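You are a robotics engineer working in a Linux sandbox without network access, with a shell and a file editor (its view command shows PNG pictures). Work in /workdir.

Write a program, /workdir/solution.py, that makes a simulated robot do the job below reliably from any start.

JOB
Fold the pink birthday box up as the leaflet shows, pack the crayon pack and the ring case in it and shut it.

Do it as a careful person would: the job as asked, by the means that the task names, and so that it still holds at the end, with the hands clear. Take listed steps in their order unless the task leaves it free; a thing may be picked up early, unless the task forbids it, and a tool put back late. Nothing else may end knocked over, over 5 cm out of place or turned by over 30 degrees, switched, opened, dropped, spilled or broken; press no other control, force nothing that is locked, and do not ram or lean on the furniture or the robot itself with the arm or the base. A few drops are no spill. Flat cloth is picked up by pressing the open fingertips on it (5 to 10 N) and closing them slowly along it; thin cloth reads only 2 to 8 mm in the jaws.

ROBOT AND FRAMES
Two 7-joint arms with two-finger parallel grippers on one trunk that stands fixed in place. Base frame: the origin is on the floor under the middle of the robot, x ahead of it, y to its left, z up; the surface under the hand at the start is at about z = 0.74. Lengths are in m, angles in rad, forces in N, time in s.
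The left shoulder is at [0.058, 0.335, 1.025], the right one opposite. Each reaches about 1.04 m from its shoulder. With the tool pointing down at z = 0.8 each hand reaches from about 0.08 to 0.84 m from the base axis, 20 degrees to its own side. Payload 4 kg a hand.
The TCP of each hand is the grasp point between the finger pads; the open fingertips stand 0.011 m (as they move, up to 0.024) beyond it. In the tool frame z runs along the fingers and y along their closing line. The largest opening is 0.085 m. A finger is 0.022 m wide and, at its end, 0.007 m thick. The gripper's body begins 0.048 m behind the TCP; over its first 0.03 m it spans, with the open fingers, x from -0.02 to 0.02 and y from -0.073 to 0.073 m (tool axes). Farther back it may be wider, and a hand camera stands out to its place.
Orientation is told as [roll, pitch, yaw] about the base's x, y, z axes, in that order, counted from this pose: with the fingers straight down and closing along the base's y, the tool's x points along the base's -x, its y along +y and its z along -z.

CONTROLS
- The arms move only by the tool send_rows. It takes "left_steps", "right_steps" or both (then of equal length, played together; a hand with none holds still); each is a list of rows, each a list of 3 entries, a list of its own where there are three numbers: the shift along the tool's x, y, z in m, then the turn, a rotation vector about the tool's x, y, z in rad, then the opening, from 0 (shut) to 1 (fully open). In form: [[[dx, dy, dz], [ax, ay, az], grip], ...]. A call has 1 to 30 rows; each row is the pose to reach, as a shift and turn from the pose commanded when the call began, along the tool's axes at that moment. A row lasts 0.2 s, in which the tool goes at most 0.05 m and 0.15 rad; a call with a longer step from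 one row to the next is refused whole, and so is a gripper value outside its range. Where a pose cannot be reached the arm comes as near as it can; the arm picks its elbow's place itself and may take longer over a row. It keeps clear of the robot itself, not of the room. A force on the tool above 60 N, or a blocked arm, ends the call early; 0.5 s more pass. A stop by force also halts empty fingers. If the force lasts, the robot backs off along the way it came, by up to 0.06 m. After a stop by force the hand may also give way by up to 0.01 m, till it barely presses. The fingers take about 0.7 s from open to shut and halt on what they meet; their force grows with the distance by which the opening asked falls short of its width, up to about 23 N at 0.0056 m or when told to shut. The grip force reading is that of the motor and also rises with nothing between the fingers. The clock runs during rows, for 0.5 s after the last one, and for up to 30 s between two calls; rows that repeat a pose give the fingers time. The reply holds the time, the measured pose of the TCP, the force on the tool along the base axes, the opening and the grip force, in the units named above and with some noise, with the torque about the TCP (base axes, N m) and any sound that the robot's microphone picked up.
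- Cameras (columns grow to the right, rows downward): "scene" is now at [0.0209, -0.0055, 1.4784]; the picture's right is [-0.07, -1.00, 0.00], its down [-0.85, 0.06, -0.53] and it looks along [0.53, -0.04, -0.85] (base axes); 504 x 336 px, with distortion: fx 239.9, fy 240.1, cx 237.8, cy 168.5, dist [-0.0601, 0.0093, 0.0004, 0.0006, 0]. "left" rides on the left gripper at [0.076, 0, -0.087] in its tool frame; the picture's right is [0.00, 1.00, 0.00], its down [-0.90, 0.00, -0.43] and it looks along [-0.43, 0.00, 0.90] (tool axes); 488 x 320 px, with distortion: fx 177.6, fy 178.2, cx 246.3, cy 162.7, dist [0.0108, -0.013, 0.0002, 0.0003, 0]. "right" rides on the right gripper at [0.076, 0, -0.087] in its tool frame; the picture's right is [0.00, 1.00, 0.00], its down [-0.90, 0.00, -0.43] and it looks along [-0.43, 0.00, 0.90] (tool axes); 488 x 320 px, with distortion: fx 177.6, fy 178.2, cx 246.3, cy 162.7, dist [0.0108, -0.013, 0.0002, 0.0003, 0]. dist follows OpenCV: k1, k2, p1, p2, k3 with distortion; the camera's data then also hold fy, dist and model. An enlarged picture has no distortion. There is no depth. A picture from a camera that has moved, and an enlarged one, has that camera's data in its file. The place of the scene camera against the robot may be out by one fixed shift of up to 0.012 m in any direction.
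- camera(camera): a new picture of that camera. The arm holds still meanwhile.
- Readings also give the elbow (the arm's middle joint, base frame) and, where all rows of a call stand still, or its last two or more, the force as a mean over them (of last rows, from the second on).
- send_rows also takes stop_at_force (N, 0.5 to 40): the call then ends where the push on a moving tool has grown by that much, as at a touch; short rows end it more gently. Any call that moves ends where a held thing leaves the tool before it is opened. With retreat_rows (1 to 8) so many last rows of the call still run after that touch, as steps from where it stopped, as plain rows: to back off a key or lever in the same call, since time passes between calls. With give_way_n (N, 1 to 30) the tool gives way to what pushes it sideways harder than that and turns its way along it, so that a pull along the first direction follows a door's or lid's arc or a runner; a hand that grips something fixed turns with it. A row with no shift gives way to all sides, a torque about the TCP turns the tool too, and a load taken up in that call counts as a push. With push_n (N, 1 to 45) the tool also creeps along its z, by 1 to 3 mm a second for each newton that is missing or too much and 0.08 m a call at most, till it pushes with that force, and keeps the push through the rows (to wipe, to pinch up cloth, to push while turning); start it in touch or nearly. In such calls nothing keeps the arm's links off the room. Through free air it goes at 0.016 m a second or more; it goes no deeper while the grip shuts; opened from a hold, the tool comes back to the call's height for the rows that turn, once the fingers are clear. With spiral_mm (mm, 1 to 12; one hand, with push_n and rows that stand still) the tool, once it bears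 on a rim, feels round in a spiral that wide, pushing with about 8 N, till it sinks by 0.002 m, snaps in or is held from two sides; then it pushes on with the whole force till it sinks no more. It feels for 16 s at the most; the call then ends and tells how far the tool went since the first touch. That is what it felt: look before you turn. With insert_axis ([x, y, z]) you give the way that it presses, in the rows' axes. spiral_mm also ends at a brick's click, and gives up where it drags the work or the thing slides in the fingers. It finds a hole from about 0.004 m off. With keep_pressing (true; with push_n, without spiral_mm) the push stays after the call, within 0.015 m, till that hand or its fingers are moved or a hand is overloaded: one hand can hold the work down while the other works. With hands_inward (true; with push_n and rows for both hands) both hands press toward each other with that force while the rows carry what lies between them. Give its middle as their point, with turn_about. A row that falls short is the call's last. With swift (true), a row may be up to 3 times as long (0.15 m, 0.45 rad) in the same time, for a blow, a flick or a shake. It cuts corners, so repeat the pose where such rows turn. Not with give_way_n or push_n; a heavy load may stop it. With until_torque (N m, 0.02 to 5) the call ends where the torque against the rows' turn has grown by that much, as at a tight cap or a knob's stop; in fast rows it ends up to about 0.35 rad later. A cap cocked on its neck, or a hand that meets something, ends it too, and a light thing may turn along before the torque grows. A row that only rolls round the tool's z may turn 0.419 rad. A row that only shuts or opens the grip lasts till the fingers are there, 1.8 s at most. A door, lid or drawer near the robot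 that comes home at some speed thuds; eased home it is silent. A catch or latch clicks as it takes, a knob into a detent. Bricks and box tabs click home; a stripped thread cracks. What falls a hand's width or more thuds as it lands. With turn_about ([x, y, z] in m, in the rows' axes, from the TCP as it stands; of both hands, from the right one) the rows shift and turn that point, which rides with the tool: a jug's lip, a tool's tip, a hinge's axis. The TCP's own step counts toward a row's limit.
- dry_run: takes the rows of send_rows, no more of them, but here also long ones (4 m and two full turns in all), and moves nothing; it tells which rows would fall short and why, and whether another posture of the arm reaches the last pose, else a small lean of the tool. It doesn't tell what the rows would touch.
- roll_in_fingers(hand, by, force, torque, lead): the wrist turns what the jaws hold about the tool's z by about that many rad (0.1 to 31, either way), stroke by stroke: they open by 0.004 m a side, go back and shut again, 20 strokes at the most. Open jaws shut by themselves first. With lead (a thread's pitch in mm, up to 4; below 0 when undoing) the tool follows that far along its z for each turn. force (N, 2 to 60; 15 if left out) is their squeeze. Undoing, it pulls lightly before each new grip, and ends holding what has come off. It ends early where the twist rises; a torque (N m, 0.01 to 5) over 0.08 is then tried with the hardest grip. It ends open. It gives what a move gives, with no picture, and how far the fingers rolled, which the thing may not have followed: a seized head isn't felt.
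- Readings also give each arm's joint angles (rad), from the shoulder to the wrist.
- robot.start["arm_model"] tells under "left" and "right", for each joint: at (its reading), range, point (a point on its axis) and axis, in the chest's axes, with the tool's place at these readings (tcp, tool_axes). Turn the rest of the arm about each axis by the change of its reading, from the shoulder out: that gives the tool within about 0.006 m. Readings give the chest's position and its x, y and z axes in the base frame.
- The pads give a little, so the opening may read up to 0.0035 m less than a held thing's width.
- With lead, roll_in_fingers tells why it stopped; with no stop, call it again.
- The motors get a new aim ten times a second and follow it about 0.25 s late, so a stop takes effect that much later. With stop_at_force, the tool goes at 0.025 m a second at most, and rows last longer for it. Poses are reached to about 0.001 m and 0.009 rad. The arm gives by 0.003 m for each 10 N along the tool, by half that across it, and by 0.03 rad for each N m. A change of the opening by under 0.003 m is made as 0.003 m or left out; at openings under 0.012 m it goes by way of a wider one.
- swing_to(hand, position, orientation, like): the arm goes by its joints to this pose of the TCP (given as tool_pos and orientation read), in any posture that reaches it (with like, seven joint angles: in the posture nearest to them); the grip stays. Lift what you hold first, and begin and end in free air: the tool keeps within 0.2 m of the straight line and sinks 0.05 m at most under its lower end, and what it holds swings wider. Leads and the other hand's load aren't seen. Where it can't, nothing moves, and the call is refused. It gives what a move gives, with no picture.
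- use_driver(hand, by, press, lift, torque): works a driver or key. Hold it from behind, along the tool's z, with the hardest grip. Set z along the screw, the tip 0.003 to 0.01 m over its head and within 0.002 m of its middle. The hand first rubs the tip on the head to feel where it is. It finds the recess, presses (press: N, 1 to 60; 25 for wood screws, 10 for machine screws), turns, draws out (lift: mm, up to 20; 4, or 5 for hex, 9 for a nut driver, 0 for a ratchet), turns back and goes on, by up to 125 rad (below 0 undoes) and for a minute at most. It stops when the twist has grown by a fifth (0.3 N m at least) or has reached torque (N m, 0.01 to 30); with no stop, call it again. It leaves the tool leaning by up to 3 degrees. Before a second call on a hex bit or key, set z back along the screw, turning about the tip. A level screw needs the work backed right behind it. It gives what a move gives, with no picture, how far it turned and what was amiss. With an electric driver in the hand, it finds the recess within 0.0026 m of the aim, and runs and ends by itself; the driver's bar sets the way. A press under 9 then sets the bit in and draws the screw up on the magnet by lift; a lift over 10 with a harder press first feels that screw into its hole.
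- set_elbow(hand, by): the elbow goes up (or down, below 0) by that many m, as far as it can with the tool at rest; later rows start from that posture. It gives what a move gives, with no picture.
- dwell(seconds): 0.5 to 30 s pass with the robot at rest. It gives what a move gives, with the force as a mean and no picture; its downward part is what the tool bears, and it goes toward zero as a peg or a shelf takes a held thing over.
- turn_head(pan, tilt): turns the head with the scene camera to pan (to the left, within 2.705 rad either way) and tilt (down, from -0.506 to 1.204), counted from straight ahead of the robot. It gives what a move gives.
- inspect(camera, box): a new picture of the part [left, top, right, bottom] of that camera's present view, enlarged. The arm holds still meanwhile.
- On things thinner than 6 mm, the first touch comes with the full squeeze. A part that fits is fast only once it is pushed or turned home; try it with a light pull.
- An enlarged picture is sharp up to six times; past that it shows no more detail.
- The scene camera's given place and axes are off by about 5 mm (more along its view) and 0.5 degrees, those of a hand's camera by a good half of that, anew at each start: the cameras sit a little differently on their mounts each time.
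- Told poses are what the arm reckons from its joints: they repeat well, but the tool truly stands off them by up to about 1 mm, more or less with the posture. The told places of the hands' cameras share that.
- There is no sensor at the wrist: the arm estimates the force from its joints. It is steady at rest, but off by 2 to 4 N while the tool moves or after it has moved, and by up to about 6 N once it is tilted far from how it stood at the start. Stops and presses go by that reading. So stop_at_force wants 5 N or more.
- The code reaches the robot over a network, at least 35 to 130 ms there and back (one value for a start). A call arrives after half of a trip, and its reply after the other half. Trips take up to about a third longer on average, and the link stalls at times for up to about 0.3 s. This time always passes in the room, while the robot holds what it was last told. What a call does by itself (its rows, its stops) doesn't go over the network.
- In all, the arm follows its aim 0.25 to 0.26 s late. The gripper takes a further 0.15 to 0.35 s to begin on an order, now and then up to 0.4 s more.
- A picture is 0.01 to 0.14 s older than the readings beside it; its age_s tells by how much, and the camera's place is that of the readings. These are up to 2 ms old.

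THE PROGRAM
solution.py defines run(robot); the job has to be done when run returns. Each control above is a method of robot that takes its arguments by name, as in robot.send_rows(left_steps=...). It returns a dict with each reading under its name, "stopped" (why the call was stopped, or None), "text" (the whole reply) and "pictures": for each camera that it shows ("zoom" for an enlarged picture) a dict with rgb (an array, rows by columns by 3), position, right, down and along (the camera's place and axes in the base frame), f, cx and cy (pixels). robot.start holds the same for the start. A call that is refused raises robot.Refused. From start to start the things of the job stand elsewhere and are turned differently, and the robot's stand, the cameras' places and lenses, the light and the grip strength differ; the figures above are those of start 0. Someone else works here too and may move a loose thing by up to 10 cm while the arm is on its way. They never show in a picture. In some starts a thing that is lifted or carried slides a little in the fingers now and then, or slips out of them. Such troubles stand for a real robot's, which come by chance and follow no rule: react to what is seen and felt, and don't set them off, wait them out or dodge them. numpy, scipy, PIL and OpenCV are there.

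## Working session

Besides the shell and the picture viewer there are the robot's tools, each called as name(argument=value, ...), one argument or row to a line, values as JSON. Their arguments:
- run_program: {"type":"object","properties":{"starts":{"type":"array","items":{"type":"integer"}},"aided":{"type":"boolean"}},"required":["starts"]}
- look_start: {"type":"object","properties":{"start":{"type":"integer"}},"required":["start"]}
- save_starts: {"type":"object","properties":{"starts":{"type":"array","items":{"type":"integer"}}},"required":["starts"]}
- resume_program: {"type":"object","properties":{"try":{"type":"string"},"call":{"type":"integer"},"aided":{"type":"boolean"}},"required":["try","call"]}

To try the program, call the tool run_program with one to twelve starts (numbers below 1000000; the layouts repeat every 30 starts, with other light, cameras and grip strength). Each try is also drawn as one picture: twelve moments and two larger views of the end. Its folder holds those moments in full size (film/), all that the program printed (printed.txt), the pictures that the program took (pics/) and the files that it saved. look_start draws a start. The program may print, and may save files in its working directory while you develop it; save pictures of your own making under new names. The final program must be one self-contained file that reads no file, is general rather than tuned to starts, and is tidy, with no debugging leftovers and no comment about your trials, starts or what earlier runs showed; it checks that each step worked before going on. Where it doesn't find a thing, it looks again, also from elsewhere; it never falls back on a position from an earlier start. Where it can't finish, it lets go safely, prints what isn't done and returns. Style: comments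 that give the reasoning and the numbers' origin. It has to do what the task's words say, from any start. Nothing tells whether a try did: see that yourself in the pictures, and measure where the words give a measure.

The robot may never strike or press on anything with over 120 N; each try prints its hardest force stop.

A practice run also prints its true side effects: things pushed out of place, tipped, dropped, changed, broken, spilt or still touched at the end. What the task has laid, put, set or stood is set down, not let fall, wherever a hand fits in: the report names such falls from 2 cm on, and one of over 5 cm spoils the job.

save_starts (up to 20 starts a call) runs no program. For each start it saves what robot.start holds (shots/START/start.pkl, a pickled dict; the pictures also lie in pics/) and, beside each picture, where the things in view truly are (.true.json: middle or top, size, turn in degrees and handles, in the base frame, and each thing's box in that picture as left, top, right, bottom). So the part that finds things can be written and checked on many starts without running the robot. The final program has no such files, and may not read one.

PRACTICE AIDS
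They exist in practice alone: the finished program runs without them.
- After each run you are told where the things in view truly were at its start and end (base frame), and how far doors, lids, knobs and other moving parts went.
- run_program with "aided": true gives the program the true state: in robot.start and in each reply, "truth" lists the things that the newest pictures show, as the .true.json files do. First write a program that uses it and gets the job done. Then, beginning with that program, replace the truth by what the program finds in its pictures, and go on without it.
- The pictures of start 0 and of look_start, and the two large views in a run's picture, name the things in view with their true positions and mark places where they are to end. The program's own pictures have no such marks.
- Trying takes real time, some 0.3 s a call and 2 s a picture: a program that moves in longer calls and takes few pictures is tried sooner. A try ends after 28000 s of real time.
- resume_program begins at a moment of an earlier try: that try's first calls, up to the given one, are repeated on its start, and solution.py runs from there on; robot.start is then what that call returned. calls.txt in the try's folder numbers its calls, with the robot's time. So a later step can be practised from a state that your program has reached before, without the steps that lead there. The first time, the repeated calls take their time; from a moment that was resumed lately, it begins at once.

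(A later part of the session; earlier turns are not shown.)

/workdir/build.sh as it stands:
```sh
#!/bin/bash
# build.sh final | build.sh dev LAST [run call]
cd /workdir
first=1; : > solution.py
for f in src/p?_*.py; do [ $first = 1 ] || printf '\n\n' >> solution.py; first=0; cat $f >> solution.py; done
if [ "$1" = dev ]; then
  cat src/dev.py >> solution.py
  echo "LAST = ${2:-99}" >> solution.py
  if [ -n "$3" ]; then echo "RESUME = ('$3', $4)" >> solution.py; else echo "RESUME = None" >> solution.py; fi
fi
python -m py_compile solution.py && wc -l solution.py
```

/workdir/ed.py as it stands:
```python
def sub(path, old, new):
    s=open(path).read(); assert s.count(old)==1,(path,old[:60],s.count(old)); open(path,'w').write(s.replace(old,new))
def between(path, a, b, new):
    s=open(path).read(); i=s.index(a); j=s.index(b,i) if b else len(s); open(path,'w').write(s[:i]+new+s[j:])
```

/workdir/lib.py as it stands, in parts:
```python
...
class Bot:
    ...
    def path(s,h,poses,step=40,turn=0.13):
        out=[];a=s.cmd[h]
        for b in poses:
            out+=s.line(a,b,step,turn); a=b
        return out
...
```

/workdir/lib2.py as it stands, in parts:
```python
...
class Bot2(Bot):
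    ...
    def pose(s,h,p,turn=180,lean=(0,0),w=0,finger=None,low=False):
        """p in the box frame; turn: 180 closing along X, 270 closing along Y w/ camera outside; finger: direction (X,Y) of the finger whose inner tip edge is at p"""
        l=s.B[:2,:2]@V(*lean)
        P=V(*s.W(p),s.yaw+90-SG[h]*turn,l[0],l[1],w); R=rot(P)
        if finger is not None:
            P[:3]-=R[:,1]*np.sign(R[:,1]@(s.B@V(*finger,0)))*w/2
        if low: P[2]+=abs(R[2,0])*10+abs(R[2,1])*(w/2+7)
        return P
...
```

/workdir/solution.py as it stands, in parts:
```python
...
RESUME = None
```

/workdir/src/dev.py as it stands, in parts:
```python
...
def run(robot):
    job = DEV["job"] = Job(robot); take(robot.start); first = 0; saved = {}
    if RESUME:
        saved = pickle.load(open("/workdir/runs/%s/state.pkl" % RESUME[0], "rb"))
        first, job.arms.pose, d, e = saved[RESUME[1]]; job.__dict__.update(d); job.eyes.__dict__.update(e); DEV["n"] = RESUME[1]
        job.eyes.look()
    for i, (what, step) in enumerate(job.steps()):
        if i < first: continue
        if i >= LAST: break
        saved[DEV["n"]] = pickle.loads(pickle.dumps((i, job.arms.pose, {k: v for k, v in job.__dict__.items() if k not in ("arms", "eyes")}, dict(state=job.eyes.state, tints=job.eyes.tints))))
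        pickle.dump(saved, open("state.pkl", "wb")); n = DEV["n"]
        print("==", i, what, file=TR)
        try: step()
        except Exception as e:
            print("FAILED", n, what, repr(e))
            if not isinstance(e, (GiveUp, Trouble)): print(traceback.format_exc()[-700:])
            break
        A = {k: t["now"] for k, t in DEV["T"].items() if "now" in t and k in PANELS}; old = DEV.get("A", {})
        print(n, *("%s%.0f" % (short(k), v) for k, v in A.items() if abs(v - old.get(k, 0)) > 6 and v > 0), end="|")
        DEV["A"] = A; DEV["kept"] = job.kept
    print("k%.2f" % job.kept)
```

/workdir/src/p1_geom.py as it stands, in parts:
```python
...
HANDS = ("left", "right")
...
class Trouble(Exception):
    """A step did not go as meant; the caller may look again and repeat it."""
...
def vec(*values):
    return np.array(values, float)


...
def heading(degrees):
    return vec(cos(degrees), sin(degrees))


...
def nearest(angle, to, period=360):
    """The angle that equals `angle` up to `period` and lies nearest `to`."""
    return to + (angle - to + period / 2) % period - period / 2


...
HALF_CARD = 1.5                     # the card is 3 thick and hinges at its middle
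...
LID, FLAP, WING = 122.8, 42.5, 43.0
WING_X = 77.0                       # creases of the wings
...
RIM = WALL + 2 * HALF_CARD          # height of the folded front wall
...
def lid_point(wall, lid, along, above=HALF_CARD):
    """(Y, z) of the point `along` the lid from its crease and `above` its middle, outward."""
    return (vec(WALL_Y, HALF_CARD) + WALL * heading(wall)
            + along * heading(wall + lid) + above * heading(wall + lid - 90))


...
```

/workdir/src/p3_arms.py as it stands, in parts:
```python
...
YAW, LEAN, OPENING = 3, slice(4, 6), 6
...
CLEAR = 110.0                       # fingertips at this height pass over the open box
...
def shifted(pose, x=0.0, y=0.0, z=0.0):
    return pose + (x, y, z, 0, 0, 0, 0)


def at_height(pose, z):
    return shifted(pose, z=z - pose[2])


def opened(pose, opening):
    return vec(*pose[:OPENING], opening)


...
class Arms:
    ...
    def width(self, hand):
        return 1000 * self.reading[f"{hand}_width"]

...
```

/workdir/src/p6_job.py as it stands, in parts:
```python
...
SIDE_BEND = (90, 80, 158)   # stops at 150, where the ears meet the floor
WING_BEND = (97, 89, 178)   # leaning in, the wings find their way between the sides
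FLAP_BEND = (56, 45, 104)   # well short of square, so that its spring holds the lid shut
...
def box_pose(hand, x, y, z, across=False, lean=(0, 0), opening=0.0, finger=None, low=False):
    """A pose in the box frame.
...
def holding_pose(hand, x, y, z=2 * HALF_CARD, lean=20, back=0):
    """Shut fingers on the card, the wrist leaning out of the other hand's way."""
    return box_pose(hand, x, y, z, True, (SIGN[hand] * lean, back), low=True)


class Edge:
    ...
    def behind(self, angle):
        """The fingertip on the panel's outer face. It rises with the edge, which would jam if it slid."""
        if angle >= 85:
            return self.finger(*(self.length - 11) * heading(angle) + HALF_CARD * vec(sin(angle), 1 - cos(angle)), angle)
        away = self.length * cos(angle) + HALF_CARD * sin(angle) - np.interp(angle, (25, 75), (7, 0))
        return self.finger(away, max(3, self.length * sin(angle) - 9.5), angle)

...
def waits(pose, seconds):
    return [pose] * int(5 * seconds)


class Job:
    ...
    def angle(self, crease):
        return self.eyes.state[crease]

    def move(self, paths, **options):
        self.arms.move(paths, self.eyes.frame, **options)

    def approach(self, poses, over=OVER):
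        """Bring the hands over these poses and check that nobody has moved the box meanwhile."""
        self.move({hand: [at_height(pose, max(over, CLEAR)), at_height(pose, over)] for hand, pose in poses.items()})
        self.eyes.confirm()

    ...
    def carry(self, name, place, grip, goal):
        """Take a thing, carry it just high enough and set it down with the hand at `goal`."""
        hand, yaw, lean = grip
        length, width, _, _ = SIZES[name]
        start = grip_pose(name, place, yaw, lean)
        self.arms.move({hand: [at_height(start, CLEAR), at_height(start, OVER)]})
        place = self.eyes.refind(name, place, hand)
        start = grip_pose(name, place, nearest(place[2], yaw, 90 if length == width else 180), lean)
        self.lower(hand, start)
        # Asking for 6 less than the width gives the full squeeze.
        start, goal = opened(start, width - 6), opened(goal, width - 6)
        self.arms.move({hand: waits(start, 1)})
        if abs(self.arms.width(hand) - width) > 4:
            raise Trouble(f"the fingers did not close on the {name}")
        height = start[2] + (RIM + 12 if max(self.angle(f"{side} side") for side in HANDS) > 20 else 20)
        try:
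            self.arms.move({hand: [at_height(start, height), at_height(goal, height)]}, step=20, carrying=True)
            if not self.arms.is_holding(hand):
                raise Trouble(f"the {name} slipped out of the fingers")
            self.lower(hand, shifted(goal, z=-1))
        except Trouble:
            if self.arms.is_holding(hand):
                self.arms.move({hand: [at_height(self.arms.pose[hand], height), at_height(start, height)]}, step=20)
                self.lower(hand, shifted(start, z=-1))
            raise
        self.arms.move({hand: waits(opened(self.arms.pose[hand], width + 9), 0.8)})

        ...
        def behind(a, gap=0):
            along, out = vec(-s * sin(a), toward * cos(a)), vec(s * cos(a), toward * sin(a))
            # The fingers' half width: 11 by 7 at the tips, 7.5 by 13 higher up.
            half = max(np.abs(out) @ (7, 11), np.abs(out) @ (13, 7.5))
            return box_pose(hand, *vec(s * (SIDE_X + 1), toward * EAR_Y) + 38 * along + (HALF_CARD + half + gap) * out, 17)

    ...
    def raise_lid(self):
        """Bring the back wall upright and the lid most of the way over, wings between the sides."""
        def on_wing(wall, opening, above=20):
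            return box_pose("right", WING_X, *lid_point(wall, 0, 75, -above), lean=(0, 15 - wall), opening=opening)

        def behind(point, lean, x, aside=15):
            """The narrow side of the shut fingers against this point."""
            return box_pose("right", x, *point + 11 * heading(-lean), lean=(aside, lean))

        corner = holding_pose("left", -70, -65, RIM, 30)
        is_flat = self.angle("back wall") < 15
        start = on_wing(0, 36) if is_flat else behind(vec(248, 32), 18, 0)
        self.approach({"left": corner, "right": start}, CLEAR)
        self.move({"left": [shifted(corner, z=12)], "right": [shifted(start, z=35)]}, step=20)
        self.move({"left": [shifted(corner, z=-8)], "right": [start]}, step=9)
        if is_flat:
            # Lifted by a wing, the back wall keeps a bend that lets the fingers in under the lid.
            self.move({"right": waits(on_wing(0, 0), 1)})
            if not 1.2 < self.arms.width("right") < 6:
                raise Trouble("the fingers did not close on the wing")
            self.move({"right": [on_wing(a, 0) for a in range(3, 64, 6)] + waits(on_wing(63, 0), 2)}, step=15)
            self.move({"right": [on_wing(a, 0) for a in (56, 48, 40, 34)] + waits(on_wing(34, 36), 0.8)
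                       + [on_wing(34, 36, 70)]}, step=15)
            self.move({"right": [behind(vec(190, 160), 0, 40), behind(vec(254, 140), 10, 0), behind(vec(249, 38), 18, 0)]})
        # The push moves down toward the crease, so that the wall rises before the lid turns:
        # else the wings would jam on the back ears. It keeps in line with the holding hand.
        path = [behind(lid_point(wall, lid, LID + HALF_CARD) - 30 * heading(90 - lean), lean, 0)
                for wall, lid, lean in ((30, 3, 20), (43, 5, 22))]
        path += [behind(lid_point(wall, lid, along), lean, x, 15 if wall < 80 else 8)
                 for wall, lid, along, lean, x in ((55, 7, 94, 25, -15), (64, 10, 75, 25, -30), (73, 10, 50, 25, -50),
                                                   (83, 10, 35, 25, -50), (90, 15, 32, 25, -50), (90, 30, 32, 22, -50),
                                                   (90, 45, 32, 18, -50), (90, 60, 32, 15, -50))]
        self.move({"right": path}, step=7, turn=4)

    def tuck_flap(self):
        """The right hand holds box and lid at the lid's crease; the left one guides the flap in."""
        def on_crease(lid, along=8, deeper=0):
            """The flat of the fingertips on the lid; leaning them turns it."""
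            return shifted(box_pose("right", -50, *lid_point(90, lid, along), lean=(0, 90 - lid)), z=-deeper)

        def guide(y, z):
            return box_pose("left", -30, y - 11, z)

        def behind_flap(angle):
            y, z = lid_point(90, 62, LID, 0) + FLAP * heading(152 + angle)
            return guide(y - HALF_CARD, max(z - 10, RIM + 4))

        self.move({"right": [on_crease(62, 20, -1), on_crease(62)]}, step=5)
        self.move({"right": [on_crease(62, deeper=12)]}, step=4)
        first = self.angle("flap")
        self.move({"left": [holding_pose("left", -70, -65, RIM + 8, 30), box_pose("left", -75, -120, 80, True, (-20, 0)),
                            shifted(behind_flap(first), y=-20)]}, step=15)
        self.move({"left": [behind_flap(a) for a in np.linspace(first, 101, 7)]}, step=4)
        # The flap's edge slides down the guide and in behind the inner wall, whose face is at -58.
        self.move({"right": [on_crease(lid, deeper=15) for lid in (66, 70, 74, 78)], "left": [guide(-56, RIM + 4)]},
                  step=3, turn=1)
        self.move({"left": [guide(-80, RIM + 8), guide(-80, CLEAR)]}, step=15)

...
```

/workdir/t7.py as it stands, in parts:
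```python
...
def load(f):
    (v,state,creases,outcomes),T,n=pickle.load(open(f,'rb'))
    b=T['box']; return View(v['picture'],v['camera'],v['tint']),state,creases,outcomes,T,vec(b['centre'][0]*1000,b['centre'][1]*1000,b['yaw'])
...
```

View /workdir/runs/054_start101/film.png

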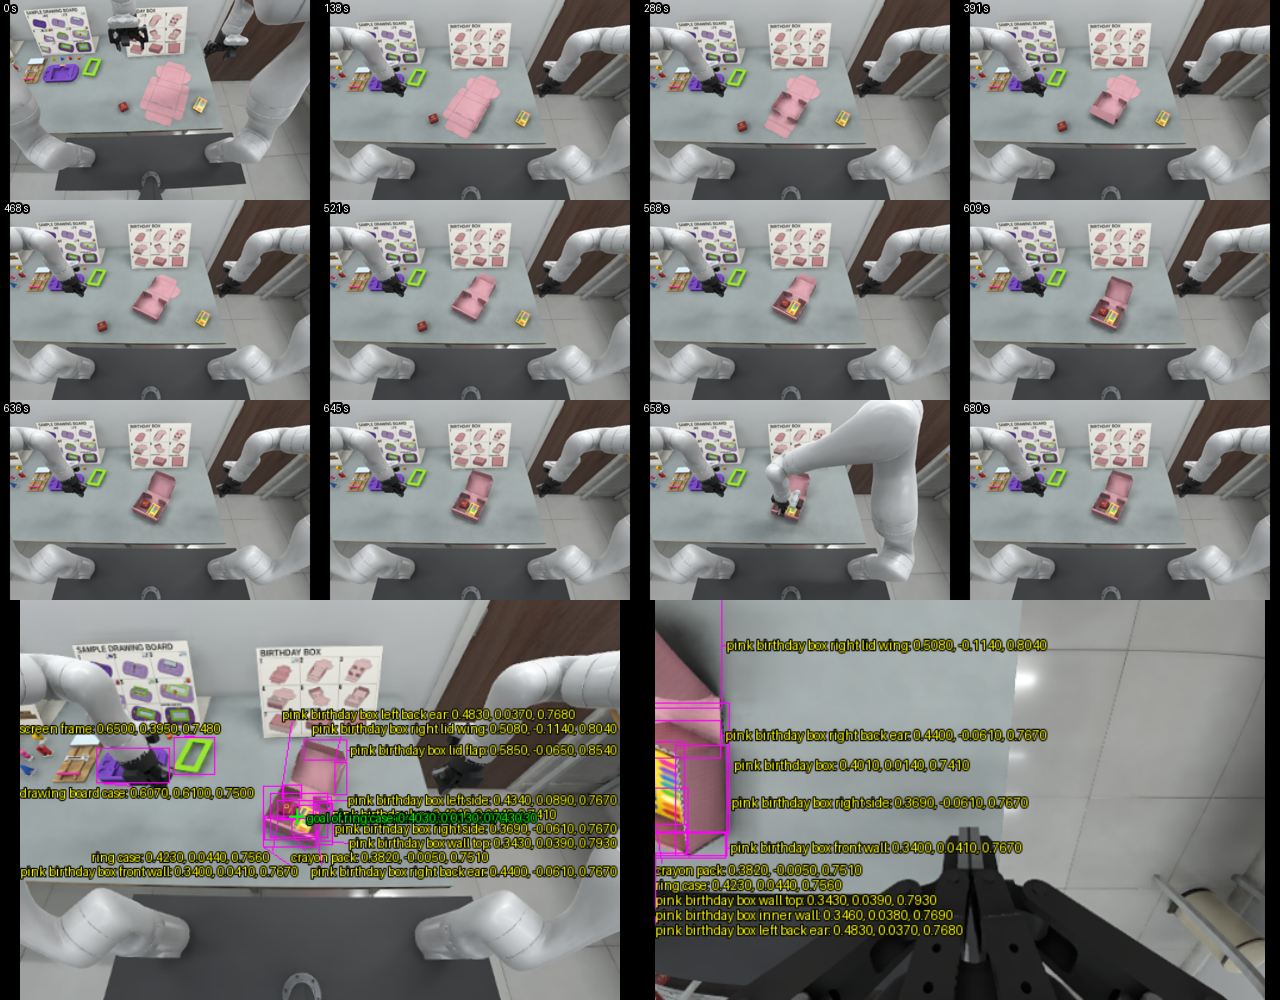

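```bash
cd /workdir && for d in runs/054_start* runs/051_start*; do echo "## $d"; awk '/^== /{s=$2} {for(i=1;i<=NF;i++) if($i ~ /^(lbe|rbe)=/ && $1!="fit") printf "%s:%s:%s ", s,$1,$i} END{print ""}' $d/trace.txt | tr ' ' '\n' | awk -F: '$1>=5' | tr '\n' ' '; echo; done; sed -n '/== 11/,/== 12/p' runs/054_start100/trace.txt | cut -c1-200
```

```text
## runs/054_start100
6:174:lbe=83 12:297:lbe=87 12:301:rbe=88 12:302:rbe=90 12:302:lbe=90 
## runs/054_start101
11:308:lbe=74 12:323:lbe=77 12:328:rbe=87 12:328:lbe=86 12:329:rbe=85 12:329:lbe=84 
## runs/054_start102
12:346:lbe=87 12:348:lbe=84 12:350:lbe=88 12:351:lbe=90 12:351:rbe=90 
## runs/054_start103
6:149:lbe=83 12:301:lbe=87 12:306:lbe=90 12:306:rbe=90 
## runs/054_start105
6:174:lbe=84 12:290:lbe=87 12:294:rbe=88 12:295:lbe=90 12:295:rbe=90 
## runs/054_start106
6:200:lbe=83 12:339:lbe=87 12:344:lbe=90 12:344:rbe=90 
## runs/054_start107
6:169:lbe=83 12:295:lbe=87 12:300:lbe=90 12:300:rbe=90 
## runs/054_start108
12:308:lbe=87 12:310:lbe=84 12:312:lbe=88 12:313:rbe=90 12:313:lbe=90 
## runs/051_start10

## runs/051_start14
6:177:lbe=83 12:310:lbe=87 12:315:rbe=90 12:315:lbe=90 
## runs/051_start2
6:194:lbe=83 12:349:lbe=87 12:351:lbe=85 12:353:rbe=88 12:353:lbe=88 12:354:rbe=90 12:354:lbe=90 
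## runs/051_start3
6:203:lbe=83 12:359:rbe=87 12:359:lbe=87 12:361:rbe=85 12:363:rbe=88 12:364:rbe=90 12:364:lbe=90 
== 11 packing the ring case
269 0 camera 
270 0 inspect 
    fit share 0.94  err [ 3.5 -0.2 -0.1] {'f': 5}
271 0 camera 
    thing scene ring case (array([823., 160.,  52.,   0.]), np.float64(2.3)) err [2.6 0.2 0.6]
272 0 camera 
    thing scene ring case (array([823., 160.,  52.,   0.]), np.float64(2.3)) err [2.6 0.3 0.6]
273 530  l [-322.  289.   58.] F[-2.  1.  2.] w82.4 
274 0 camera 
    thing left ring case (array([821., 160., 141.,   0.]), np.float64(0.4)) err [ 0.6  0.3 -0.4]
275 531  l [-323.  281.   69.] F[-2.  1.  1.] w82.4 
276 534  l [-323.  282.    8.] F[-0.  0.  3.] w82.4 
277 536  l [-325.  278.   17.] F[0. 0. 1.] w50.0 
278 542  l [-36.   3.  74.] F[-1.  2.  2.] w50.0 rc@[437.  42. 813.  61.   1.] 
279 543  l [-36.   3.  74.] F[-1.  2.  2.] w50.0 
280 547  l [-36.   4.  16.] F[1. 0. 3.] w50.0 rc@[437.  41. 756.  61.   0.] {'stopped': "stopped in row 14 (left hand): the force on the tool changed by as much as was asked; the commanded pose now li
281 548  l [-37.   3.  13.] F[1. 0. 2.] w59.2 
282 549  l [-36.   4. 110.] F[-1. -0.  0.] w59.2 r [344. 171. 150.] F[ 0. -0. -1.] w0.0 
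283 552  l [-304. -189.  155.] F[1. 0. 1.] w0.0 r [344. 171. 150.] F[ 0.  0. -1.] w0.0 
284 554 swing_to left[-1.02, 0.62, -1.32, 2.02, 0.69, 1.06, -0.62]->[-0.87, 0.44, -1.01, 2.01, 0.46, 0.94, -0.37] 
285 0 camera 
286 0 inspect 
    fit share 0.95  err [ 3.4 -0.2 -0.1] {'f': 5}
287 0 camera 
    thing scene ring case (array([445.,  43., 145.,   0.]), np.float64(1.6)) err [ 7.4  1.1 -5.7]
    thing scene ring case (array([444.,  43., 145.,   3.]), np.float64(1.6)) err [ 5.6  0.9 -5.7]
== 12 shutting the lid
```

```bash
cd /workdir && cat t7.py; ls runs/054_start101/pics | tail -30; tail -30 runs/054_start101/calls.txt | cut -c1-150
```

```text
import sys,pickle,glob,time
from solution import *
np.set_printoptions(precision=1,suppress=True,linewidth=200)
def short(k): return "".join(w[0] for w in k.split())
def load(f):
    (v,state,creases,outcomes),T,n=pickle.load(open(f,'rb'))
    b=T['box']; return View(v['picture'],v['camera'],v['tint']),state,creases,outcomes,T,vec(b['centre'][0]*1000,b['centre'][1]*1000,b['yaw'])
def overlay(view,state,path,z=2):
    im=cv2.resize(view.rgb[...,::-1].astype(np.uint8),None,fx=z,fy=z,interpolation=cv2.INTER_CUBIC)
    _,px,n=expected_edges(view,state,PANELS,PANELS)
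    off,h=measure_edges(view,px,n,6*view.scale(vec(state['x'],state['y'],TABLE),state))
    for p,nn,o,hh in zip(px,n,off,h):
        cv2.circle(im,tuple(np.round((p+.5)*z-.5).astype(int)),1,(255,0,0),-1)
        if hh>.2: cv2.circle(im,tuple(np.round((p+o*nn+.5)*z-.5).astype(int)),1,(0,255,0),-1)
    return im
if __name__=="__main__":
  for f in sorted(sum([glob.glob(a) for a in sys.argv[1:]],[])):
    view,state,creases,outcomes,T,tf=load(f)
    if not creases: continue
    t=time.time(); r,sh=fit_creases(view,state,creases,outcomes)
    print(f[5:],'%.2f'%sh,vec(r['x'],r['y'],r['yaw'])-tf,*['%s %.0f/%.0f'%(short(k),r[k],T[k]['now']) for k in CREASES if k in T and (k in creases or abs(r[k]-T[k]['now'])>5)],'%.1fs'%(time.time()-t))
381_scene.json
381_scene.png
382_zoom.json
382_zoom.png
383_scene.json
383_scene.png
384_zoom.json
384_zoom.png
386_scene.json
386_scene.png
389_scene.json
389_scene.png
390_zoom.json
390_zoom.png
391_scene.json
391_scene.png
392_zoom.json
392_zoom.png
394_scene.json
394_scene.png
401_scene.json
401_scene.png
402_zoom.json
402_zoom.png
404_scene.json
404_scene.png
407_scene.json
407_scene.png
408_zoom.json
408_zoom.png
349 639.7 s send_rows
350 642.3 s send_rows
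351 642.3 s camera
352 642.4 s inspect
353 645.0 s camera
354 645.1 s inspect
355 647.9 s send_rows
356 648.0 s camera
357 648.8 s send_rows
358 651.4 s send_rows
359 651.4 s camera
360 651.5 s inspect
361 654.0 s camera
362 654.0 s inspect
363 658.1 s send_rows
364 658.2 s camera
365 661.3 s send_rows
366 663.5 s send_rows
367 665.7 s send_rows
368 666.9 s send_rows
369 671.2 s send_rows
370 673.7 s swing_to
371 673.8 s camera
372 673.8 s inspect
373 676.7 s send_rows
374 676.8 s camera
375 677.5 s send_rows
376 680.1 s send_rows
377 680.2 s camera
378 680.2 s inspect
```

```bash
cd /workdir && cat ed.py && cat > /tmp/e.py <<'EOF'
import sys; sys.path.insert(0,'/workdir')
from ed import *
p='src/p6_job.py'
a='''        def on_wing(wall, opening, above=20):'''
b='''        # The push moves down toward the crease'''
s=open(p).read(); i=s.index(a); j=s.index(b)
s=s[:i]+'''        def behind(point, lean, x, aside=15):
            """The narrow side of the shut fingers against this point."""
            return box_pose("right", x, *point + 11 * heading(-lean), lean=(aside, lean))

        corner = holding_pose("left", -70, -65, RIM, 30)
        is_flat = self.angle("back wall") < 15
        start = box_pose("right", 45, 104, 25, True) if is_flat else behind(vec(248, 32), 18, 0)
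        self.approach({"left": corner, "right": start}, CLEAR + 40 * is_flat)
        self.move({"left": [shifted(corner, z=12)], "right": [shifted(start, z=35)]}, step=20)
        self.move({"left": [shifted(corner, z=-8)], "right": [start]}, step=9)
        if is_flat:
            # An ear that was nudged out stays over the back wall and jams it; a tap sends it back.
            tap = [start, shifted(start, y=-33), start, shifted(start, z=45)]
            self.move({"right": tap + [shifted(pose, x=-90) for pose in tap[::-1]] + [shifted(tap[-1], x=-90)]}, step=15)
            self.lift_lid()
            self.move({"right": [behind(vec(190, 160), 0, 40), behind(vec(254, 140), 10, 0), behind(vec(249, 38), 18, 0)]})
'''+s[j:]
a='''    def tuck_flap(self):'''
s=s.replace(a,'''    def lift_lid(self):
        """Lifted by a wing, the back wall keeps a bend that lets the fingers in under the lid."""
        def on_wing(wall, opening, above=20, lid=None):
            lid = np.interp(wall, (0, 63), (bent, 0)) if lid is None else lid
            return box_pose("right", WING_X, *lid_point(wall, lid, 75, -above), lean=(0, 15 - wall - lid), opening=opening)

        bent = max(self.angle("lid"), 0)
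        self.move({"right": [at_height(on_wing(0, 36, 80), CLEAR + bent), on_wing(0, 36, 80), on_wing(0, 36, 55)]})
        self.move({"right": [on_wing(0, 36)] + waits(on_wing(0, 0), 1)}, step=9)
        if not 1.2 < self.arms.width("right") < 6:
            raise Trouble("the fingers did not close on the wing")
        self.move({"right": [on_wing(a, 0) for a in range(3, 64, 6)] + waits(on_wing(63, 0), 2)}, step=15)
        self.move({"right": [on_wing(a, 0, lid=0) for a in (56, 48, 40, 34)] + waits(on_wing(34, 36, lid=0), 0.8)
                   + [on_wing(34, 36, 70, 0)]}, step=15)

'''+a)
s=s.replace('opened(self.arms.pose[hand], width + 9), 0.8)','opened(self.arms.pose[hand], width + 7), 0.8)')
open(p,'w').write(s)
EOF
python /tmp/e.py && grep -n "^2[0-9][0-9] \|== " runs/054_start101/trace.txt | grep "==" ; python - <<'EOF'
import pickle
s=pickle.load(open('/workdir/runs/054_start101/state.pkl','rb')) if False else None
EOF
./build.sh dev 13 054_start101 313
```

```text
def sub(path, old, new):
    s=open(path).read(); assert s.count(old)==1,(path,old[:60],s.count(old)); open(path,'w').write(s.replace(old,new))
def between(path, a, b, new):
    s=open(path).read(); i=s.index(a); j=s.index(b,i) if b else len(s); open(path,'w').write(s[:i]+new+s[j:])
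1:== 0 finding the things
29:== 1 raising the right side
113:== 2 raising the left side
136:== 3 folding the left ears in
160:== 4 folding the right ears in
184:== 5 standing the sides upright
203:== 6 raising and locking the front wall
289:== 7 raising the left wing
312:== 8 raising the right wing
335:== 9 raising the lid's flap
357:== 10 packing the crayon pack
385:== 11 packing the ring case
411:== 12 shutting the lid
1675 solution.py
```

```bash
cd /workdir && python - <<'EOF'
from ed import *
sub('src/dev.py','''        first, job.arms.pose, d, e = saved[RESUME[1]]; job''','''        key = max(k for k in saved if k <= RESUME[1])
        first, pose, d, e = saved[key]
        if key == RESUME[1]: job.arms.pose = pose
        else:
            for h in HANDS: job.arms.pose[h][YAW] = nearest(job.arms.pose[h][YAW], 150)
        job''')
EOF
./build.sh dev 13 054_start101 313
```

```text
1680 solution.py
```

resume_program(
  try="054_start101",
  call=313,
  aided=true,
)

```text
start 101: the program ran to its end; ended at 653 s after 34 calls; force stops 0; side effects: none; picture: runs/055_start101/film.png
truly, at the start (base frame, m): pink birthday box middle [0.4, -0.104, 0.741], turned -111.0 degrees; crayon pack middle [0.333, -0.307, 0.748], turned -35.0 degrees; pink birthday box inside top [0.402, -0.104, 0.743], turned -111.0 degrees; ring case middle [0.333, 0.151, 0.753], turned -64.0 degrees; pink birthday box right lid wing middle [0.536, -0.258, 0.741], turned to 0.0 degrees (shut 90.0, open 0.0); pink birthday box right back ear middle [0.448, -0.236, 0.741], turned to 0.0 degrees (shut 90.0, open 0.0); pink birthday box right side middle [0.362, -0.204, 0.741], turned to -0.0 degrees (shut 90.0, open 0.0); pink birthday box lid middle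 [0.568, -0.168, 0.741], turned to -0.0 degrees (shut 90.0, open 0.0); pink birthday box back wall middle [0.486, -0.137, 0.741], turned to -0.0 degrees (shut 90.0, open 0.0); pink birthday box lid flap middle [0.645, -0.197, 0.741], turned to 0.0 degrees (shut 90.0, open 0.0); pink birthday box left side middle [0.438, -0.004, 0.741], turned to -0.0 degrees (shut 90.0, open 0.0); pink birthday box left front ear middle [0.352, 0.029, 0.741], turned to -0.0 degrees (shut 90.0, open 0.0); pink birthday box left back ear middle [0.524, -0.036, 0.741], turned to 0.0 degrees (shut 90.0, open 0.0); pink birthday box right front ear middle [0.276, -0.171, 0.741], turned to -0.0 degrees (shut 90.0, open 0.0); pink birthday box left lid wing middle [0.605, -0.079, 0.741], turned to 0.0 degrees (shut 90.0, open 0.0); pink birthday box front wall middle [0.314, -0.071, 0.741], turned to -0.0 degrees (shut 90.0, open 0.0)
truly, at the end (base frame, m): pink birthday box middle [0.409, 0.011, 0.741], turned -118.0 degrees; crayon pack middle [0.402, -0.012, 0.751], turned -29.0 degrees; pink birthday box inside top [0.41, 0.01, 0.743], turned -118.0 degrees; ring case middle [0.431, 0.04, 0.756], turned -29.0 degrees; screen frame middle [0.65, 0.395, 0.748], turned -10.0 degrees; pink birthday box left front ear middle [0.378, 0.087, 0.767], turned to 89.6 degrees (shut 90.0, open 0.0); pink birthday box left side middle [0.448, 0.083, 0.767], turned to 89.4 degrees (shut 90.0, open 0.0); pink birthday box left lid wing middle [0.448, 0.074, 0.773], turned to 97.8 degrees (shut 90.0, open 0.0); pink birthday box right back ear middle [0.439, -0.066, 0.767], turned to 89.7 degrees (shut 90.0, open 0.0); pink birthday box right lid wing middle [0.376, -0.059, 0.773], turned to 90.1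 degrees (shut 90.0, open 0.0); pink birthday box right side middle [0.37, -0.061, 0.767], turned to 89.4 degrees (shut 90.0, open 0.0); pink birthday box wall top middle [0.353, 0.041, 0.793], turned to 78.3 degrees (shut 90.0, open 0.0); drawing board case middle [0.607, 0.61, 0.75], turned -90.0 degrees; pink birthday box front wall middle [0.35, 0.043, 0.767], turned to 89.6 degrees (shut 90.0, open 0.0); pink birthday box inner wall middle [0.356, 0.039, 0.769], turned to 100.7 degrees (shut 90.0, open 0.0); pink birthday box lid flap middle [0.36, 0.037, 0.77], turned to 86.6 degrees (shut 90.0, open 0.0)
truly, parts that move: pink birthday box right lid wing turns from 90 (shut) to 0 (open) degrees: 0 at the start, 0 to 169.8 on the way, 90.1 at the end; pink birthday box right back ear turns from 90 (shut) to 0 (open) degrees: 0 at the start, -46.6 to 145.9 on the way, 89.7 at the end; pink birthday box right side turns from 90 (shut) to 0 (open) degrees: -0 at the start, -0 to 151.6 on the way, 89.4 at the end; pink birthday box lid turns from 90 (shut) to 0 (open) degrees: -0 at the start, -0.5 to 93.2 on the way, 93.2 at the end; pink birthday box back wall turns from 90 (shut) to 0 (open) degrees: -0 at the start, -0.2 to 90.5 on the way, 87.6 at the end; pink birthday box lid flap turns from 90 (shut) to 0 (open) degrees: 0 at the start, 0 to 98.7 on the way, 86.6 at the end; pink birthday box left side turns from 90 (shut) to 0 (open) degrees: -0 at the start, -0 to 148.5 on the way, 89.4 at the end; pink birthday box left front ear turns from 90 (shut) to 0 (open) degrees: -0 at the start, -34.3 to 145.5 on the way, 89.6 at the end
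314 rw90 lfe90 ls89 rbe90 rs89 wt78 fw90 iw101 l93 f87 bw88 lbe90 rfe90 lw98|k0.59
```

```bash
cd /workdir && cut -c1-200 runs/055_start101/trace.txt | head -24; sed -i 's/^WING_BEND = (97, 89, 178)/WING_BEND = (95, 88, 178)/' src/p6_job.py; ./build.sh dev 13 054_start101 344
```

```text
314 0 camera b@[ 408.   10.  741. -119.    0.] cp@[401. -13. 751. -29.   0.] rc@[431.  39. 756. -29.   0.] rw=97 lfe=90 ls=89 rbe=84 rs=89 wt=78 fw=90 iw=101 f=52 
== 12 shutting the lid
315 0 camera 
316 0 inspect 
    fit share 0.92 bw=-1 l=1 err [2.3 0.4 0. ] {'f': 4}
317 0 camera 
318 0 inspect 
    fit share 0.91  err [2.4 0.4 0. ] {'f': 4}
319 575  l [-70. -64. 149.] F[-1. -0. -0.] w0.0 r [ 45. 103. 150.] F[-1.  0.  1.] w0.0 lbe=74 rfe=90 
320 0 camera 
321 577  l [-70. -65.  71.] F[ 0. -2.  2.] w0.0 r [ 45. 103.  60.] F[-1. -1. -0.] w0.0 
322 578  l [-70. -64.  58.] F[-3. -3. 22.] w0.0 r [ 46. 103.  25.] F[-0. -1. -0.] w0.0 lw=99 
323 585  l [-70. -64.  58.] F[-2. -2. 22.] w0.0 r [-44. 104.  48.] F[ 1. -1.  1.] w0.0 lbe=84 
324 586  l [-70. -64.  58.] F[-2. -2. 22.] w0.0 r [-45. 103.  71.] F[-1. -0. -1.] w0.0 
325 589  l [-70. -63.  58.] F[-2. -1. 20.] w0.0 r [ 77. 191.  56.] F[ 1. -1.  0.] w36.5 
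326 593  l [-70. -64.  58.] F[-2. -1. 20.] w0.0 r [ 78. 193.  24.] F[ 1. -0.  0.] w2.9 rw=90 
327 599  l [-70. -64.  58.] F[-2. -3. 19.] w0.0 r [ 79. 107. 123.] F[ 1.  5. -0.] w2.9 rbe=87 l=4 bw=58 lbe=87 
328 600  l [-70. -64.  58.] F[-2. -3. 19.] w0.0 r [ 79. 107. 123.] F[ 1.  5. -0.] w2.9 
329 604  l [-70. -64.  58.] F[-2. -2. 19.] w0.0 r [ 77. 132. 130.] F[-1.  1.  2.] w36.0 rbe=85 l=-0 bw=23 lbe=84 
330 607  l [-70. -64.  58.] F[-2. -2. 19.] w0.0 r [  1. 260.  36.] F[ 1. -3. -0.] w0.0 
331 614  l [-70. -63.  58.] F[-2. -2. 19.] w0.0 r [-37. 113. 108.] F[ 1. -1.  1.] w0.0 l=7 bw=68 lbe=88 
332 618  l [-70. -63.  58.] F[-2. -2. 18.] w0.0 r [-50.  50.  69.] F[-0.  1.  4.] w0.0 rbe=90 l=53 bw=90 lbe=90 
333 619  l [-70. -63.  58.] F[-2. -2. 18.] w0.0 r [-51.  59.  61.] F[ 0. -0.  6.] w0.0 l=50 
334 621  l [-70. -63.  58.] F[-2. -2. 18.] w0.0 r [-51.  59.  56.] F[ 3. -1. 17.] w0.0 l=62 
1680 solution.py
```

resume_program(
  try="054_start101",
  call=344,
  aided=true,
)

```text
start 101: the program ran to its end; ended at 931 s after 121 calls; force stops 0; side effects: none; picture: runs/056_start101/film.png
truly, at the start (base frame, m): pink birthday box middle [0.4, -0.104, 0.741], turned -111.0 degrees; crayon pack middle [0.333, -0.307, 0.748], turned -35.0 degrees; pink birthday box inside top [0.402, -0.104, 0.743], turned -111.0 degrees; ring case middle [0.333, 0.151, 0.753], turned -64.0 degrees; pink birthday box right lid wing middle [0.536, -0.258, 0.741], turned to 0.0 degrees (shut 90.0, open 0.0); pink birthday box right back ear middle [0.448, -0.236, 0.741], turned to 0.0 degrees (shut 90.0, open 0.0); pink birthday box right side middle [0.362, -0.204, 0.741], turned to -0.0 degrees (shut 90.0, open 0.0); pink birthday box lid middle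 [0.568, -0.168, 0.741], turned to -0.0 degrees (shut 90.0, open 0.0); pink birthday box back wall middle [0.486, -0.137, 0.741], turned to -0.0 degrees (shut 90.0, open 0.0); pink birthday box lid flap middle [0.645, -0.197, 0.741], turned to 0.0 degrees (shut 90.0, open 0.0); pink birthday box left side middle [0.438, -0.004, 0.741], turned to -0.0 degrees (shut 90.0, open 0.0); pink birthday box left front ear middle [0.352, 0.029, 0.741], turned to -0.0 degrees (shut 90.0, open 0.0); pink birthday box left back ear middle [0.524, -0.036, 0.741], turned to 0.0 degrees (shut 90.0, open 0.0); pink birthday box right front ear middle [0.276, -0.171, 0.741], turned to -0.0 degrees (shut 90.0, open 0.0); pink birthday box left lid wing middle [0.605, -0.079, 0.741], turned to 0.0 degrees (shut 90.0, open 0.0); pink birthday box front wall middle [0.314, -0.071, 0.741], turned to -0.0 degrees (shut 90.0, open 0.0)
truly, at the end (base frame, m): pink birthday box middle [0.392, 0.014, 0.741], turned -115.0 degrees; crayon pack middle [0.373, -0.002, 0.751], turned -26.0 degrees; pink birthday box inside top [0.394, 0.013, 0.743], turned -115.0 degrees; ring case middle [0.398, 0.07, 0.756], turned -24.0 degrees; pink birthday box right lid wing middle [0.44, -0.091, 0.82], turned to 97.6 degrees (shut 90.0, open 0.0); screen frame middle [0.65, 0.395, 0.748], turned -10.0 degrees; pink birthday box left side middle [0.427, 0.087, 0.767], turned to 90.9 degrees (shut 90.0, open 0.0); pink birthday box left front ear middle [0.357, 0.087, 0.767], turned to 89.6 degrees (shut 90.0, open 0.0); pink birthday box right back ear middle [0.429, -0.062, 0.767], turned to 84.8 degrees (shut 90.0, open 0.0); pink birthday box right side middle [0.358, -0.06, 0.767], turned to 89.7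 degrees (shut 90.0, open 0.0); pink birthday box left lid wing middle [0.502, 0.044, 0.82], turned to 98.8 degrees (shut 90.0, open 0.0); pink birthday box lid flap middle [0.464, -0.02, 0.891], turned to 50.7 degrees (shut 90.0, open 0.0); pink birthday box wall top middle [0.335, 0.04, 0.793], turned to 78.7 degrees (shut 90.0, open 0.0); drawing board case middle [0.607, 0.61, 0.75], turned -90.0 degrees; pink birthday box lid middle [0.488, -0.031, 0.819], turned to 78.8 degrees (shut 90.0, open 0.0); pink birthday box front wall middle [0.332, 0.042, 0.767], turned to 89.6 degrees (shut 90.0, open 0.0)
truly, parts that move: pink birthday box right lid wing turns from 90 (shut) to 0 (open) degrees: 0 at the start, 0 to 165.3 on the way, 97.6 at the end; pink birthday box right back ear turns from 90 (shut) to 0 (open) degrees: 0 at the start, 0 to 118.2 on the way, 84.8 at the end; pink birthday box right side turns from 90 (shut) to 0 (open) degrees: -0 at the start, -0 to 91.4 on the way, 89.7 at the end; pink birthday box lid turns from 90 (shut) to 0 (open) degrees: -0 at the start, -0 to 128.9 on the way, 78.8 at the end; pink birthday box back wall turns from 90 (shut) to 0 (open) degrees: -0 at the start, -0 to 51 on the way, 22.4 at the end; pink birthday box lid flap turns from 90 (shut) to 0 (open) degrees: 0 at the start, 0 to 81.2 on the way, 50.7 at the end; pink birthday box left side turns from 90 (shut) to 0 (open) degrees: -0 at the start, -0 to 91.4 on the way, 90.9 at the end; pink birthday box left front ear turns from 90 (shut) to 0 (open) degrees: -0 at the start, -0 to 90.5 on the way, 89.6 at the end
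  ? fit 377 share 0.12 bw=45 l=46 err [ 67.   -6.4 -14. ] {'l': 11}
  ? fit 411 share 0.29 bw=11 l=95 err [18.  -5.7  0.8] 
  ! 428 :  in row 16 (right hand): the arm was blocked; 
Trying again: stopped in row 16 (right hand): the arm was blocked; the commanded pose is now the measured one.
FAILED 345 shutting the lid GiveUp('stopped in row 16 (right hand): the arm was blocked; the commanded pose is now the measured one')
k0.59
```

```bash
cd /workdir && cut -c1-230 runs/056_start101/trace.txt | head -84
```

```text
345 0 camera b@[ 399.    8.  741. -118.    0.] cp@[379. -10. 751. -31.   0.] rc@[423.  37. 756. -29.   0.] rw=94 lfe=90 ls=89 rbe=84 f=48 rs=89 l=44 wt=76 fw=90 iw=103 
== 12 shutting the lid
346 0 camera 
347 0 inspect 
    fit share 0.81 bw=9 l=36 err [1.8 0.4 0.1] {'l': -8, 'f': 9, 'rw': 5}
348 0 camera 
349 0 inspect 
    fit share 0.80  err [1.9 0.4 0.1] {'l': -8, 'f': 9, 'rw': 5}
350 643  l [-69. -66. 150.] F[-2.  1.  1.] w0.0 r [ 45. 104. 151.] F[-1.  1.  1.] w0.0 lw=99 bw=4 lbe=84 
351 0 camera 
352 645  l [-69. -67.  70.] F[-2.  0.  2.] w0.0 r [ 45. 104.  61.] F[-1.  0. -0.] w0.0 
353 647  l [-69. -65.  59.] F[-1. -1. 22.] w0.0 r [ 45. 104.  26.] F[ 0. -1.  2.] w0.0 
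354 653  l [-69. -65.  58.] F[-2. -0. 22.] w0.0 r [-45. 103.  49.] F[1. 1. 0.] w0.0 
355 654  l [-69. -65.  58.] F[-2. -0. 22.] w0.0 r [-45. 103.  72.] F[-1.  1. -2.] w0.0 
356 658  l [-69. -65.  58.] F[-2. -0. 22.] w0.0 r [ 77. 146.  90.] F[-0.  2. -0.] w36.5 
357 662  l [-69. -65.  58.] F[-2. -0. 21.] w0.0 r [ 77. 166.  64.] F[ 1.  2. -1.] w2.9 rw=90 l=41 
358 666  l [-71. -66.  58.] F[-5. -4. 20.] w0.0 r [ 80. 109. 124.] F[ 3.  7. -5.] w3.2 b@[ 396.    7.  745. -120.    2.] cp@[375. -10. 756. -32.   2.] rc@[421.  36. 759. -31.   2.] rbe=86 l=20 wt=78 iw=100 bw=51 lbe=86 
359 671  l [-70. -65.  58.] F[-2. -1. 19.] w0.0 r [ 77. 131. 131.] F[-1.  2.  0.] w36.0 b@[ 400.    8.  742. -118.    0.] cp@[379. -10. 752. -30.   0.] rc@[423.  37. 756. -29.   0.] l=23 bw=19 lbe=84 
360 674  l [-70. -65.  58.] F[-1. -1. 19.] w0.0 r [ -0. 260.  38.] F[ 0. -2.  2.] w0.0 
361 680  l [-70. -65.  58.] F[-1. -1. 19.] w0.0 r [-37. 114. 110.] F[ 1. -1. -0.] w0.0 l=61 bw=33 
362 684  l [-70. -69.  58.] F[-5. -7. 20.] w0.0 r [-51.  80.  93.] F[ 8. 30. 38.] w0.0 b@[ 396.   10.  741. -117.    0.] cp@[376.  -8. 751. -30.   0.] rc@[419.  39. 756. -29.   0.] rbe=113 l=76 bw=41 lbe=104 
363 686  l [-70. -70.  58.] F[-5. -8. 20.] w0.0 r [-53.  81.  83.] F[ 4. 21. 38.] w0.0 cp@[373.  -8. 751. -30.   0.] rw=93 rbe=118 lbe=109 
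364 687  l [-70. -70.  57.] F[-5. -9. 21.] w0.0 r [-55.  83.  76.] F[ 4. 25. 41.] w0.0 rw=95 lbe=111 
365 691  l [ -30. -113.   79.] F[-0.  0. -0.] w0.0 b@[ 338.   17.  741. -104.    0.] cp@[328.  -4. 751. -18.   0.] rc@[369.  50. 756. -18.   0.] rw=97 ls=91 rbe=87 f=52 l=46 bw=26 lbe=87 
366 696  l [-29. -68.  59.] F[ 0. -2. -0.] w0.0 
367 700  l [-29. -68.  58.] F[ 1. -3. -0.] w0.0 r [-50.  60.  43.] F[ 1.  3. -0.] w0.0 f=63 l=62 bw=23 
368 701  l [-29. -93. 109.] F[ 2. -0. -0.] w0.0 
369 705  l [-14. -33.  86.] F[ 1. -0.  1.] w0.0 
370 708  l [-14. -34.  56.] F[0. 1. 0.] w0.0 
371 710  r [-51.  59.  73.] F[ 2. -1.  1.] w0.0 f=53 l=53 bw=31 
372 714  l [-14. -33.  75.] F[ 0.  1. -2.] w0.0 
373 715  l [-14. -34. 109.] F[ 0.  2. -1.] w0.0 r [-50.  59. 112.] F[-1. -0. -0.] w0.0 
374 718  l [-319. -170.  150.] F[ 2.  0. -0.] w0.0 r [335. 176. 151.] F[ 1.  0. -1.] w0.0 b@[ 336.   15.  741. -106.    0.] cp@[325.  -5. 751. -21.   0.] rc@[368.  48. 756. -21.   0.] rs=91 l=34 
375 720 swing_to right[-0.61, 0.32, -0.61, 2.02, 0.23, 0.87, -0.12]->[-0.87, 0.44, -1.0, 2.01, 0.45, 0.94, -0.36] 
376 0 camera 
377 0 inspect 
    fit share 0.12 bw=45 l=46 err [ 67.   -6.4 -14. ] {'l': 11}
378 0 camera 
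379 0 inspect 
    fit share 0.73 bw=18 l=33 err [ 1.4  0.6 -0.1] {'f': 5}
380 0 camera 
381 0 inspect 
    fit share 0.75  err [ 1.4  0.3 -0. ] {'f': 5}
382 730  r [ -0. -64.  68.] F[-1.  1.  1.] w36.5 bw=20 
383 0 camera 
384 733  r [  0. -63.  35.] F[1. 2. 0.] w9.6 b@[ 338.   15.  741. -106.    0.] cp@[327.  -6. 751. -21.   0.] rc@[371.  47. 756. -21.   0.] 
385 735  r [-25.  -0.  34.] F[-0. -0. -1.] w9.6 b@[ 401.   10.  742. -118.    0.] cp@[386.  -8. 752. -32.   0.] rc@[439.  35. 756. -32.   0.] 
386 737  r [  0. -63.  33.] F[0. 0. 0.] w36.5 wt=77 
387 738  l [-317. -169.  150.] F[2. 0. 1.] w0.0 r [  0. -63. 111.] F[ 0.  0. -0.] w36.5 
388 743  l [-317. -169.  150.] F[1. 1. 0.] w0.0 r [335. 178. 151.] F[-1.  1.  1.] w0.0 
389 745 swing_to right[-0.35, 0.27, -0.28, 2.03, 0.1, 0.85, 0.01]->[-0.87, 0.44, -1.0, 2.01, 0.46, 0.94, -0.37] 
390 0 camera 
391 0 inspect 
    fit share 0.66  err [2.3 0.7 0.1] {'f': 5}
392 749  l [-69. -66. 110.] F[-1.  0. -0.] w0.0 r [  0. 258. 110.] F[-1. -2.  2.] w0.0 
393 0 camera 
394 750  l [-69. -66.  70.] F[-1.  2.  1.] w0.0 r [ -0. 258.  63.] F[-1. -1. -1.] w0.0 
395 751  l [-69. -65.  58.] F[-1. -1. 22.] w0.0 r [ -0. 259.  28.] F[-1. -3.  2.] w0.0 
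396 758  l [-69. -65.  58.] F[-1. -1. 22.] w0.0 r [-37. 114. 108.] F[-1. -2.  1.] w0.0 l=61 bw=32 
397 762  l [-70. -68.  58.] F[-3. -5. 22.] w0.0 r [-51.  78.  91.] F[ 8. 28. 38.] w0.0 b@[ 399.   12.  741. -118.    0.] cp@[379.  -5. 751. -33.   0.] rc@[428.  48. 756. -37.   0.] rw=102 rbe=117 l=77 lw=101 bw=43 lbe=121 
398 764  l [-69. -68.  58.] F[-3. -4. 22.] w0.0 r [-50.  60.  61.] F[1. 0. 4.] w0.0 rc@[411.  66. 756. -30.   0.] rw=155 l=115 lw=124 bw=32 lbe=152 
399 765  l [-70. -68.  58.] F[-3. -4. 22.] w0.0 r [-50.  60.  52.] F[ 3. -3. 13.] w0.0 rc@[409.  68. 756. -27.   0.] rw=165 l=124 bw=27 lbe=160 
400 769  l [ -29. -113.   79.] F[0. 1. 0.] w0.0 r [-51.  61.  52.] F[ 2. -2. 12.] w0.0 
401 773  l [-29. -68.  59.] F[ 1. -1.  1.] w0.0 r [-51.  61.  52.] F[ 1. -1. 12.] w0.0 lw=122 bw=25 
402 777  l [-29. -68.  57.] F[1. 0. 2.] w0.0 r [-52.  63.  54.] F[ 4.  4. 21.] w0.0 
403 779  l [-29. -93. 110.] F[ 1.  1. -2.] w0.0 r [-52.  63.  53.] F[ 3.  4. 20.] w0.0 cp@[380.  -3. 752. -32.   0.] rc@[408.  70. 756. -27.   0.] l=126 
404 783  l [-13. -34.  85.] F[1. 1. 1.] w0.0 r [-53.  63.  53.] F[ 2.  5. 20.] w0.0 b@[ 398.   14.  741. -117.    0.] bw=22 
405 786  l [-14. -34.  55.] F[-0. -1.  1.] w0.0 r [-53.  63.  52.] F[ 1.  5. 19.] w0.0 f=74 lw=120 
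406 789  r [-50.  59.  71.] F[-2.  2.  0.] w0.0 b@[ 394.   15.  741. -117.    0.] cp@[375.  -2. 751. -31.   0.] rc@[403.  71. 756. -26.   0.] rw=160 f=81 lw=115 bw=19 
407 793  l [-14. -33.  76.] F[1. 1. 1.] w0.0 rw=148 f=70 l=118 lw=113 lbe=157 
408 795  l [-13. -33. 109.] F[ 1.  2. -1.] w0.0 r [-50.  59. 110.] F[-2. -1.  2.] w0.0 b@[ 391.   18.  741. -114.    0.] cp@[372.   0. 751. -29.   0.] rc@[397.  74. 756. -24.   0.] rw=116 f=53 l=93 lw=110 bw=26 lbe=126 
409 798  l [-315. -171.  149.] F[ 2.  1. -0.] w0.0 r [338. 175. 150.] F[ 1. -1.  1.] w0.0 b@[ 386.   17.  741. -115.    0.] cp@[368.   0. 751. -29.   0.] rc@[394.  73. 756. -25.   0.] rw=98 rbe=85 lw=99 
410 0 camera 
411 0 inspect 
    fit share 0.29 bw=11 l=95 err [18.  -5.7  0.8] 
412 0 camera 
413 0 inspect 
    fit share 0.79 bw=14 l=87 err [2.8 0.8 0.4] 
414 0 camera 
415 0 inspect 
    fit share 0.82  err [2.9 1.  0.3] 
416 808  l [-69. -66. 149.] F[-1.  1. -0.] w0.0 r [ 45. 104. 150.] F[ 1.  1. -1.] w0.0 l=78 lbe=97 
417 0 camera 
418 811  l [-69. -66.  71.] F[-1.  1.  1.] w0.0 r [ 45. 104.  60.] F[0. 1. 0.] w0.0 rw=116 rbe=116 l=106 lw=108 bw=10 
```

```bash
cd /workdir && python - <<'EOF'
from ed import *
p='src/p6_job.py'
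between(p,"        # The push moves down toward the crease","    def lift_lid(self):",'''        if self.angle("lid") < 15:
            # The push moves down toward the crease, so that the wall rises before the lid turns:
            # else the wings would jam on the back ears. It keeps in line with the holding hand.
            path = [behind(lid_point(wall, lid, LID + HALF_CARD) - 30 * heading(90 - lean), lean, 0)
                    for wall, lid, lean in ((30, 3, 20), (43, 5, 22))]
            pushes = ((55, 7, 94, 25, -15), (64, 10, 75, 25, -30), (73, 10, 50, 25, -50), (83, 10, 35, 25, -50),
                      (90, 15, 32, 25, -50), (90, 30, 32, 22, -50), (90, 45, 32, 18, -50))
        else:   # a lid that was bent before would give way, so the wall itself is pushed
            path = [behind(vec(150, 15), 25, -30)]
            pushes = [(wall, 0, -6, 25, -50) for wall in range(20, 91, 10)] + [(90, 40, 15, 20, -50)]
        path += [behind(lid_point(wall, lid, along), lean, x, 15 if wall < 80 else 8)
                 for wall, lid, along, lean, x in (*pushes, (90, 60, 32, 15, -50))]
        self.move({"right": path}, step=7, turn=4, stop_at_force=20)    # it takes some 6 N unless it jams

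''')
EOF
./build.sh dev 13 054_start101 344
```

```text
1684 solution.py
```

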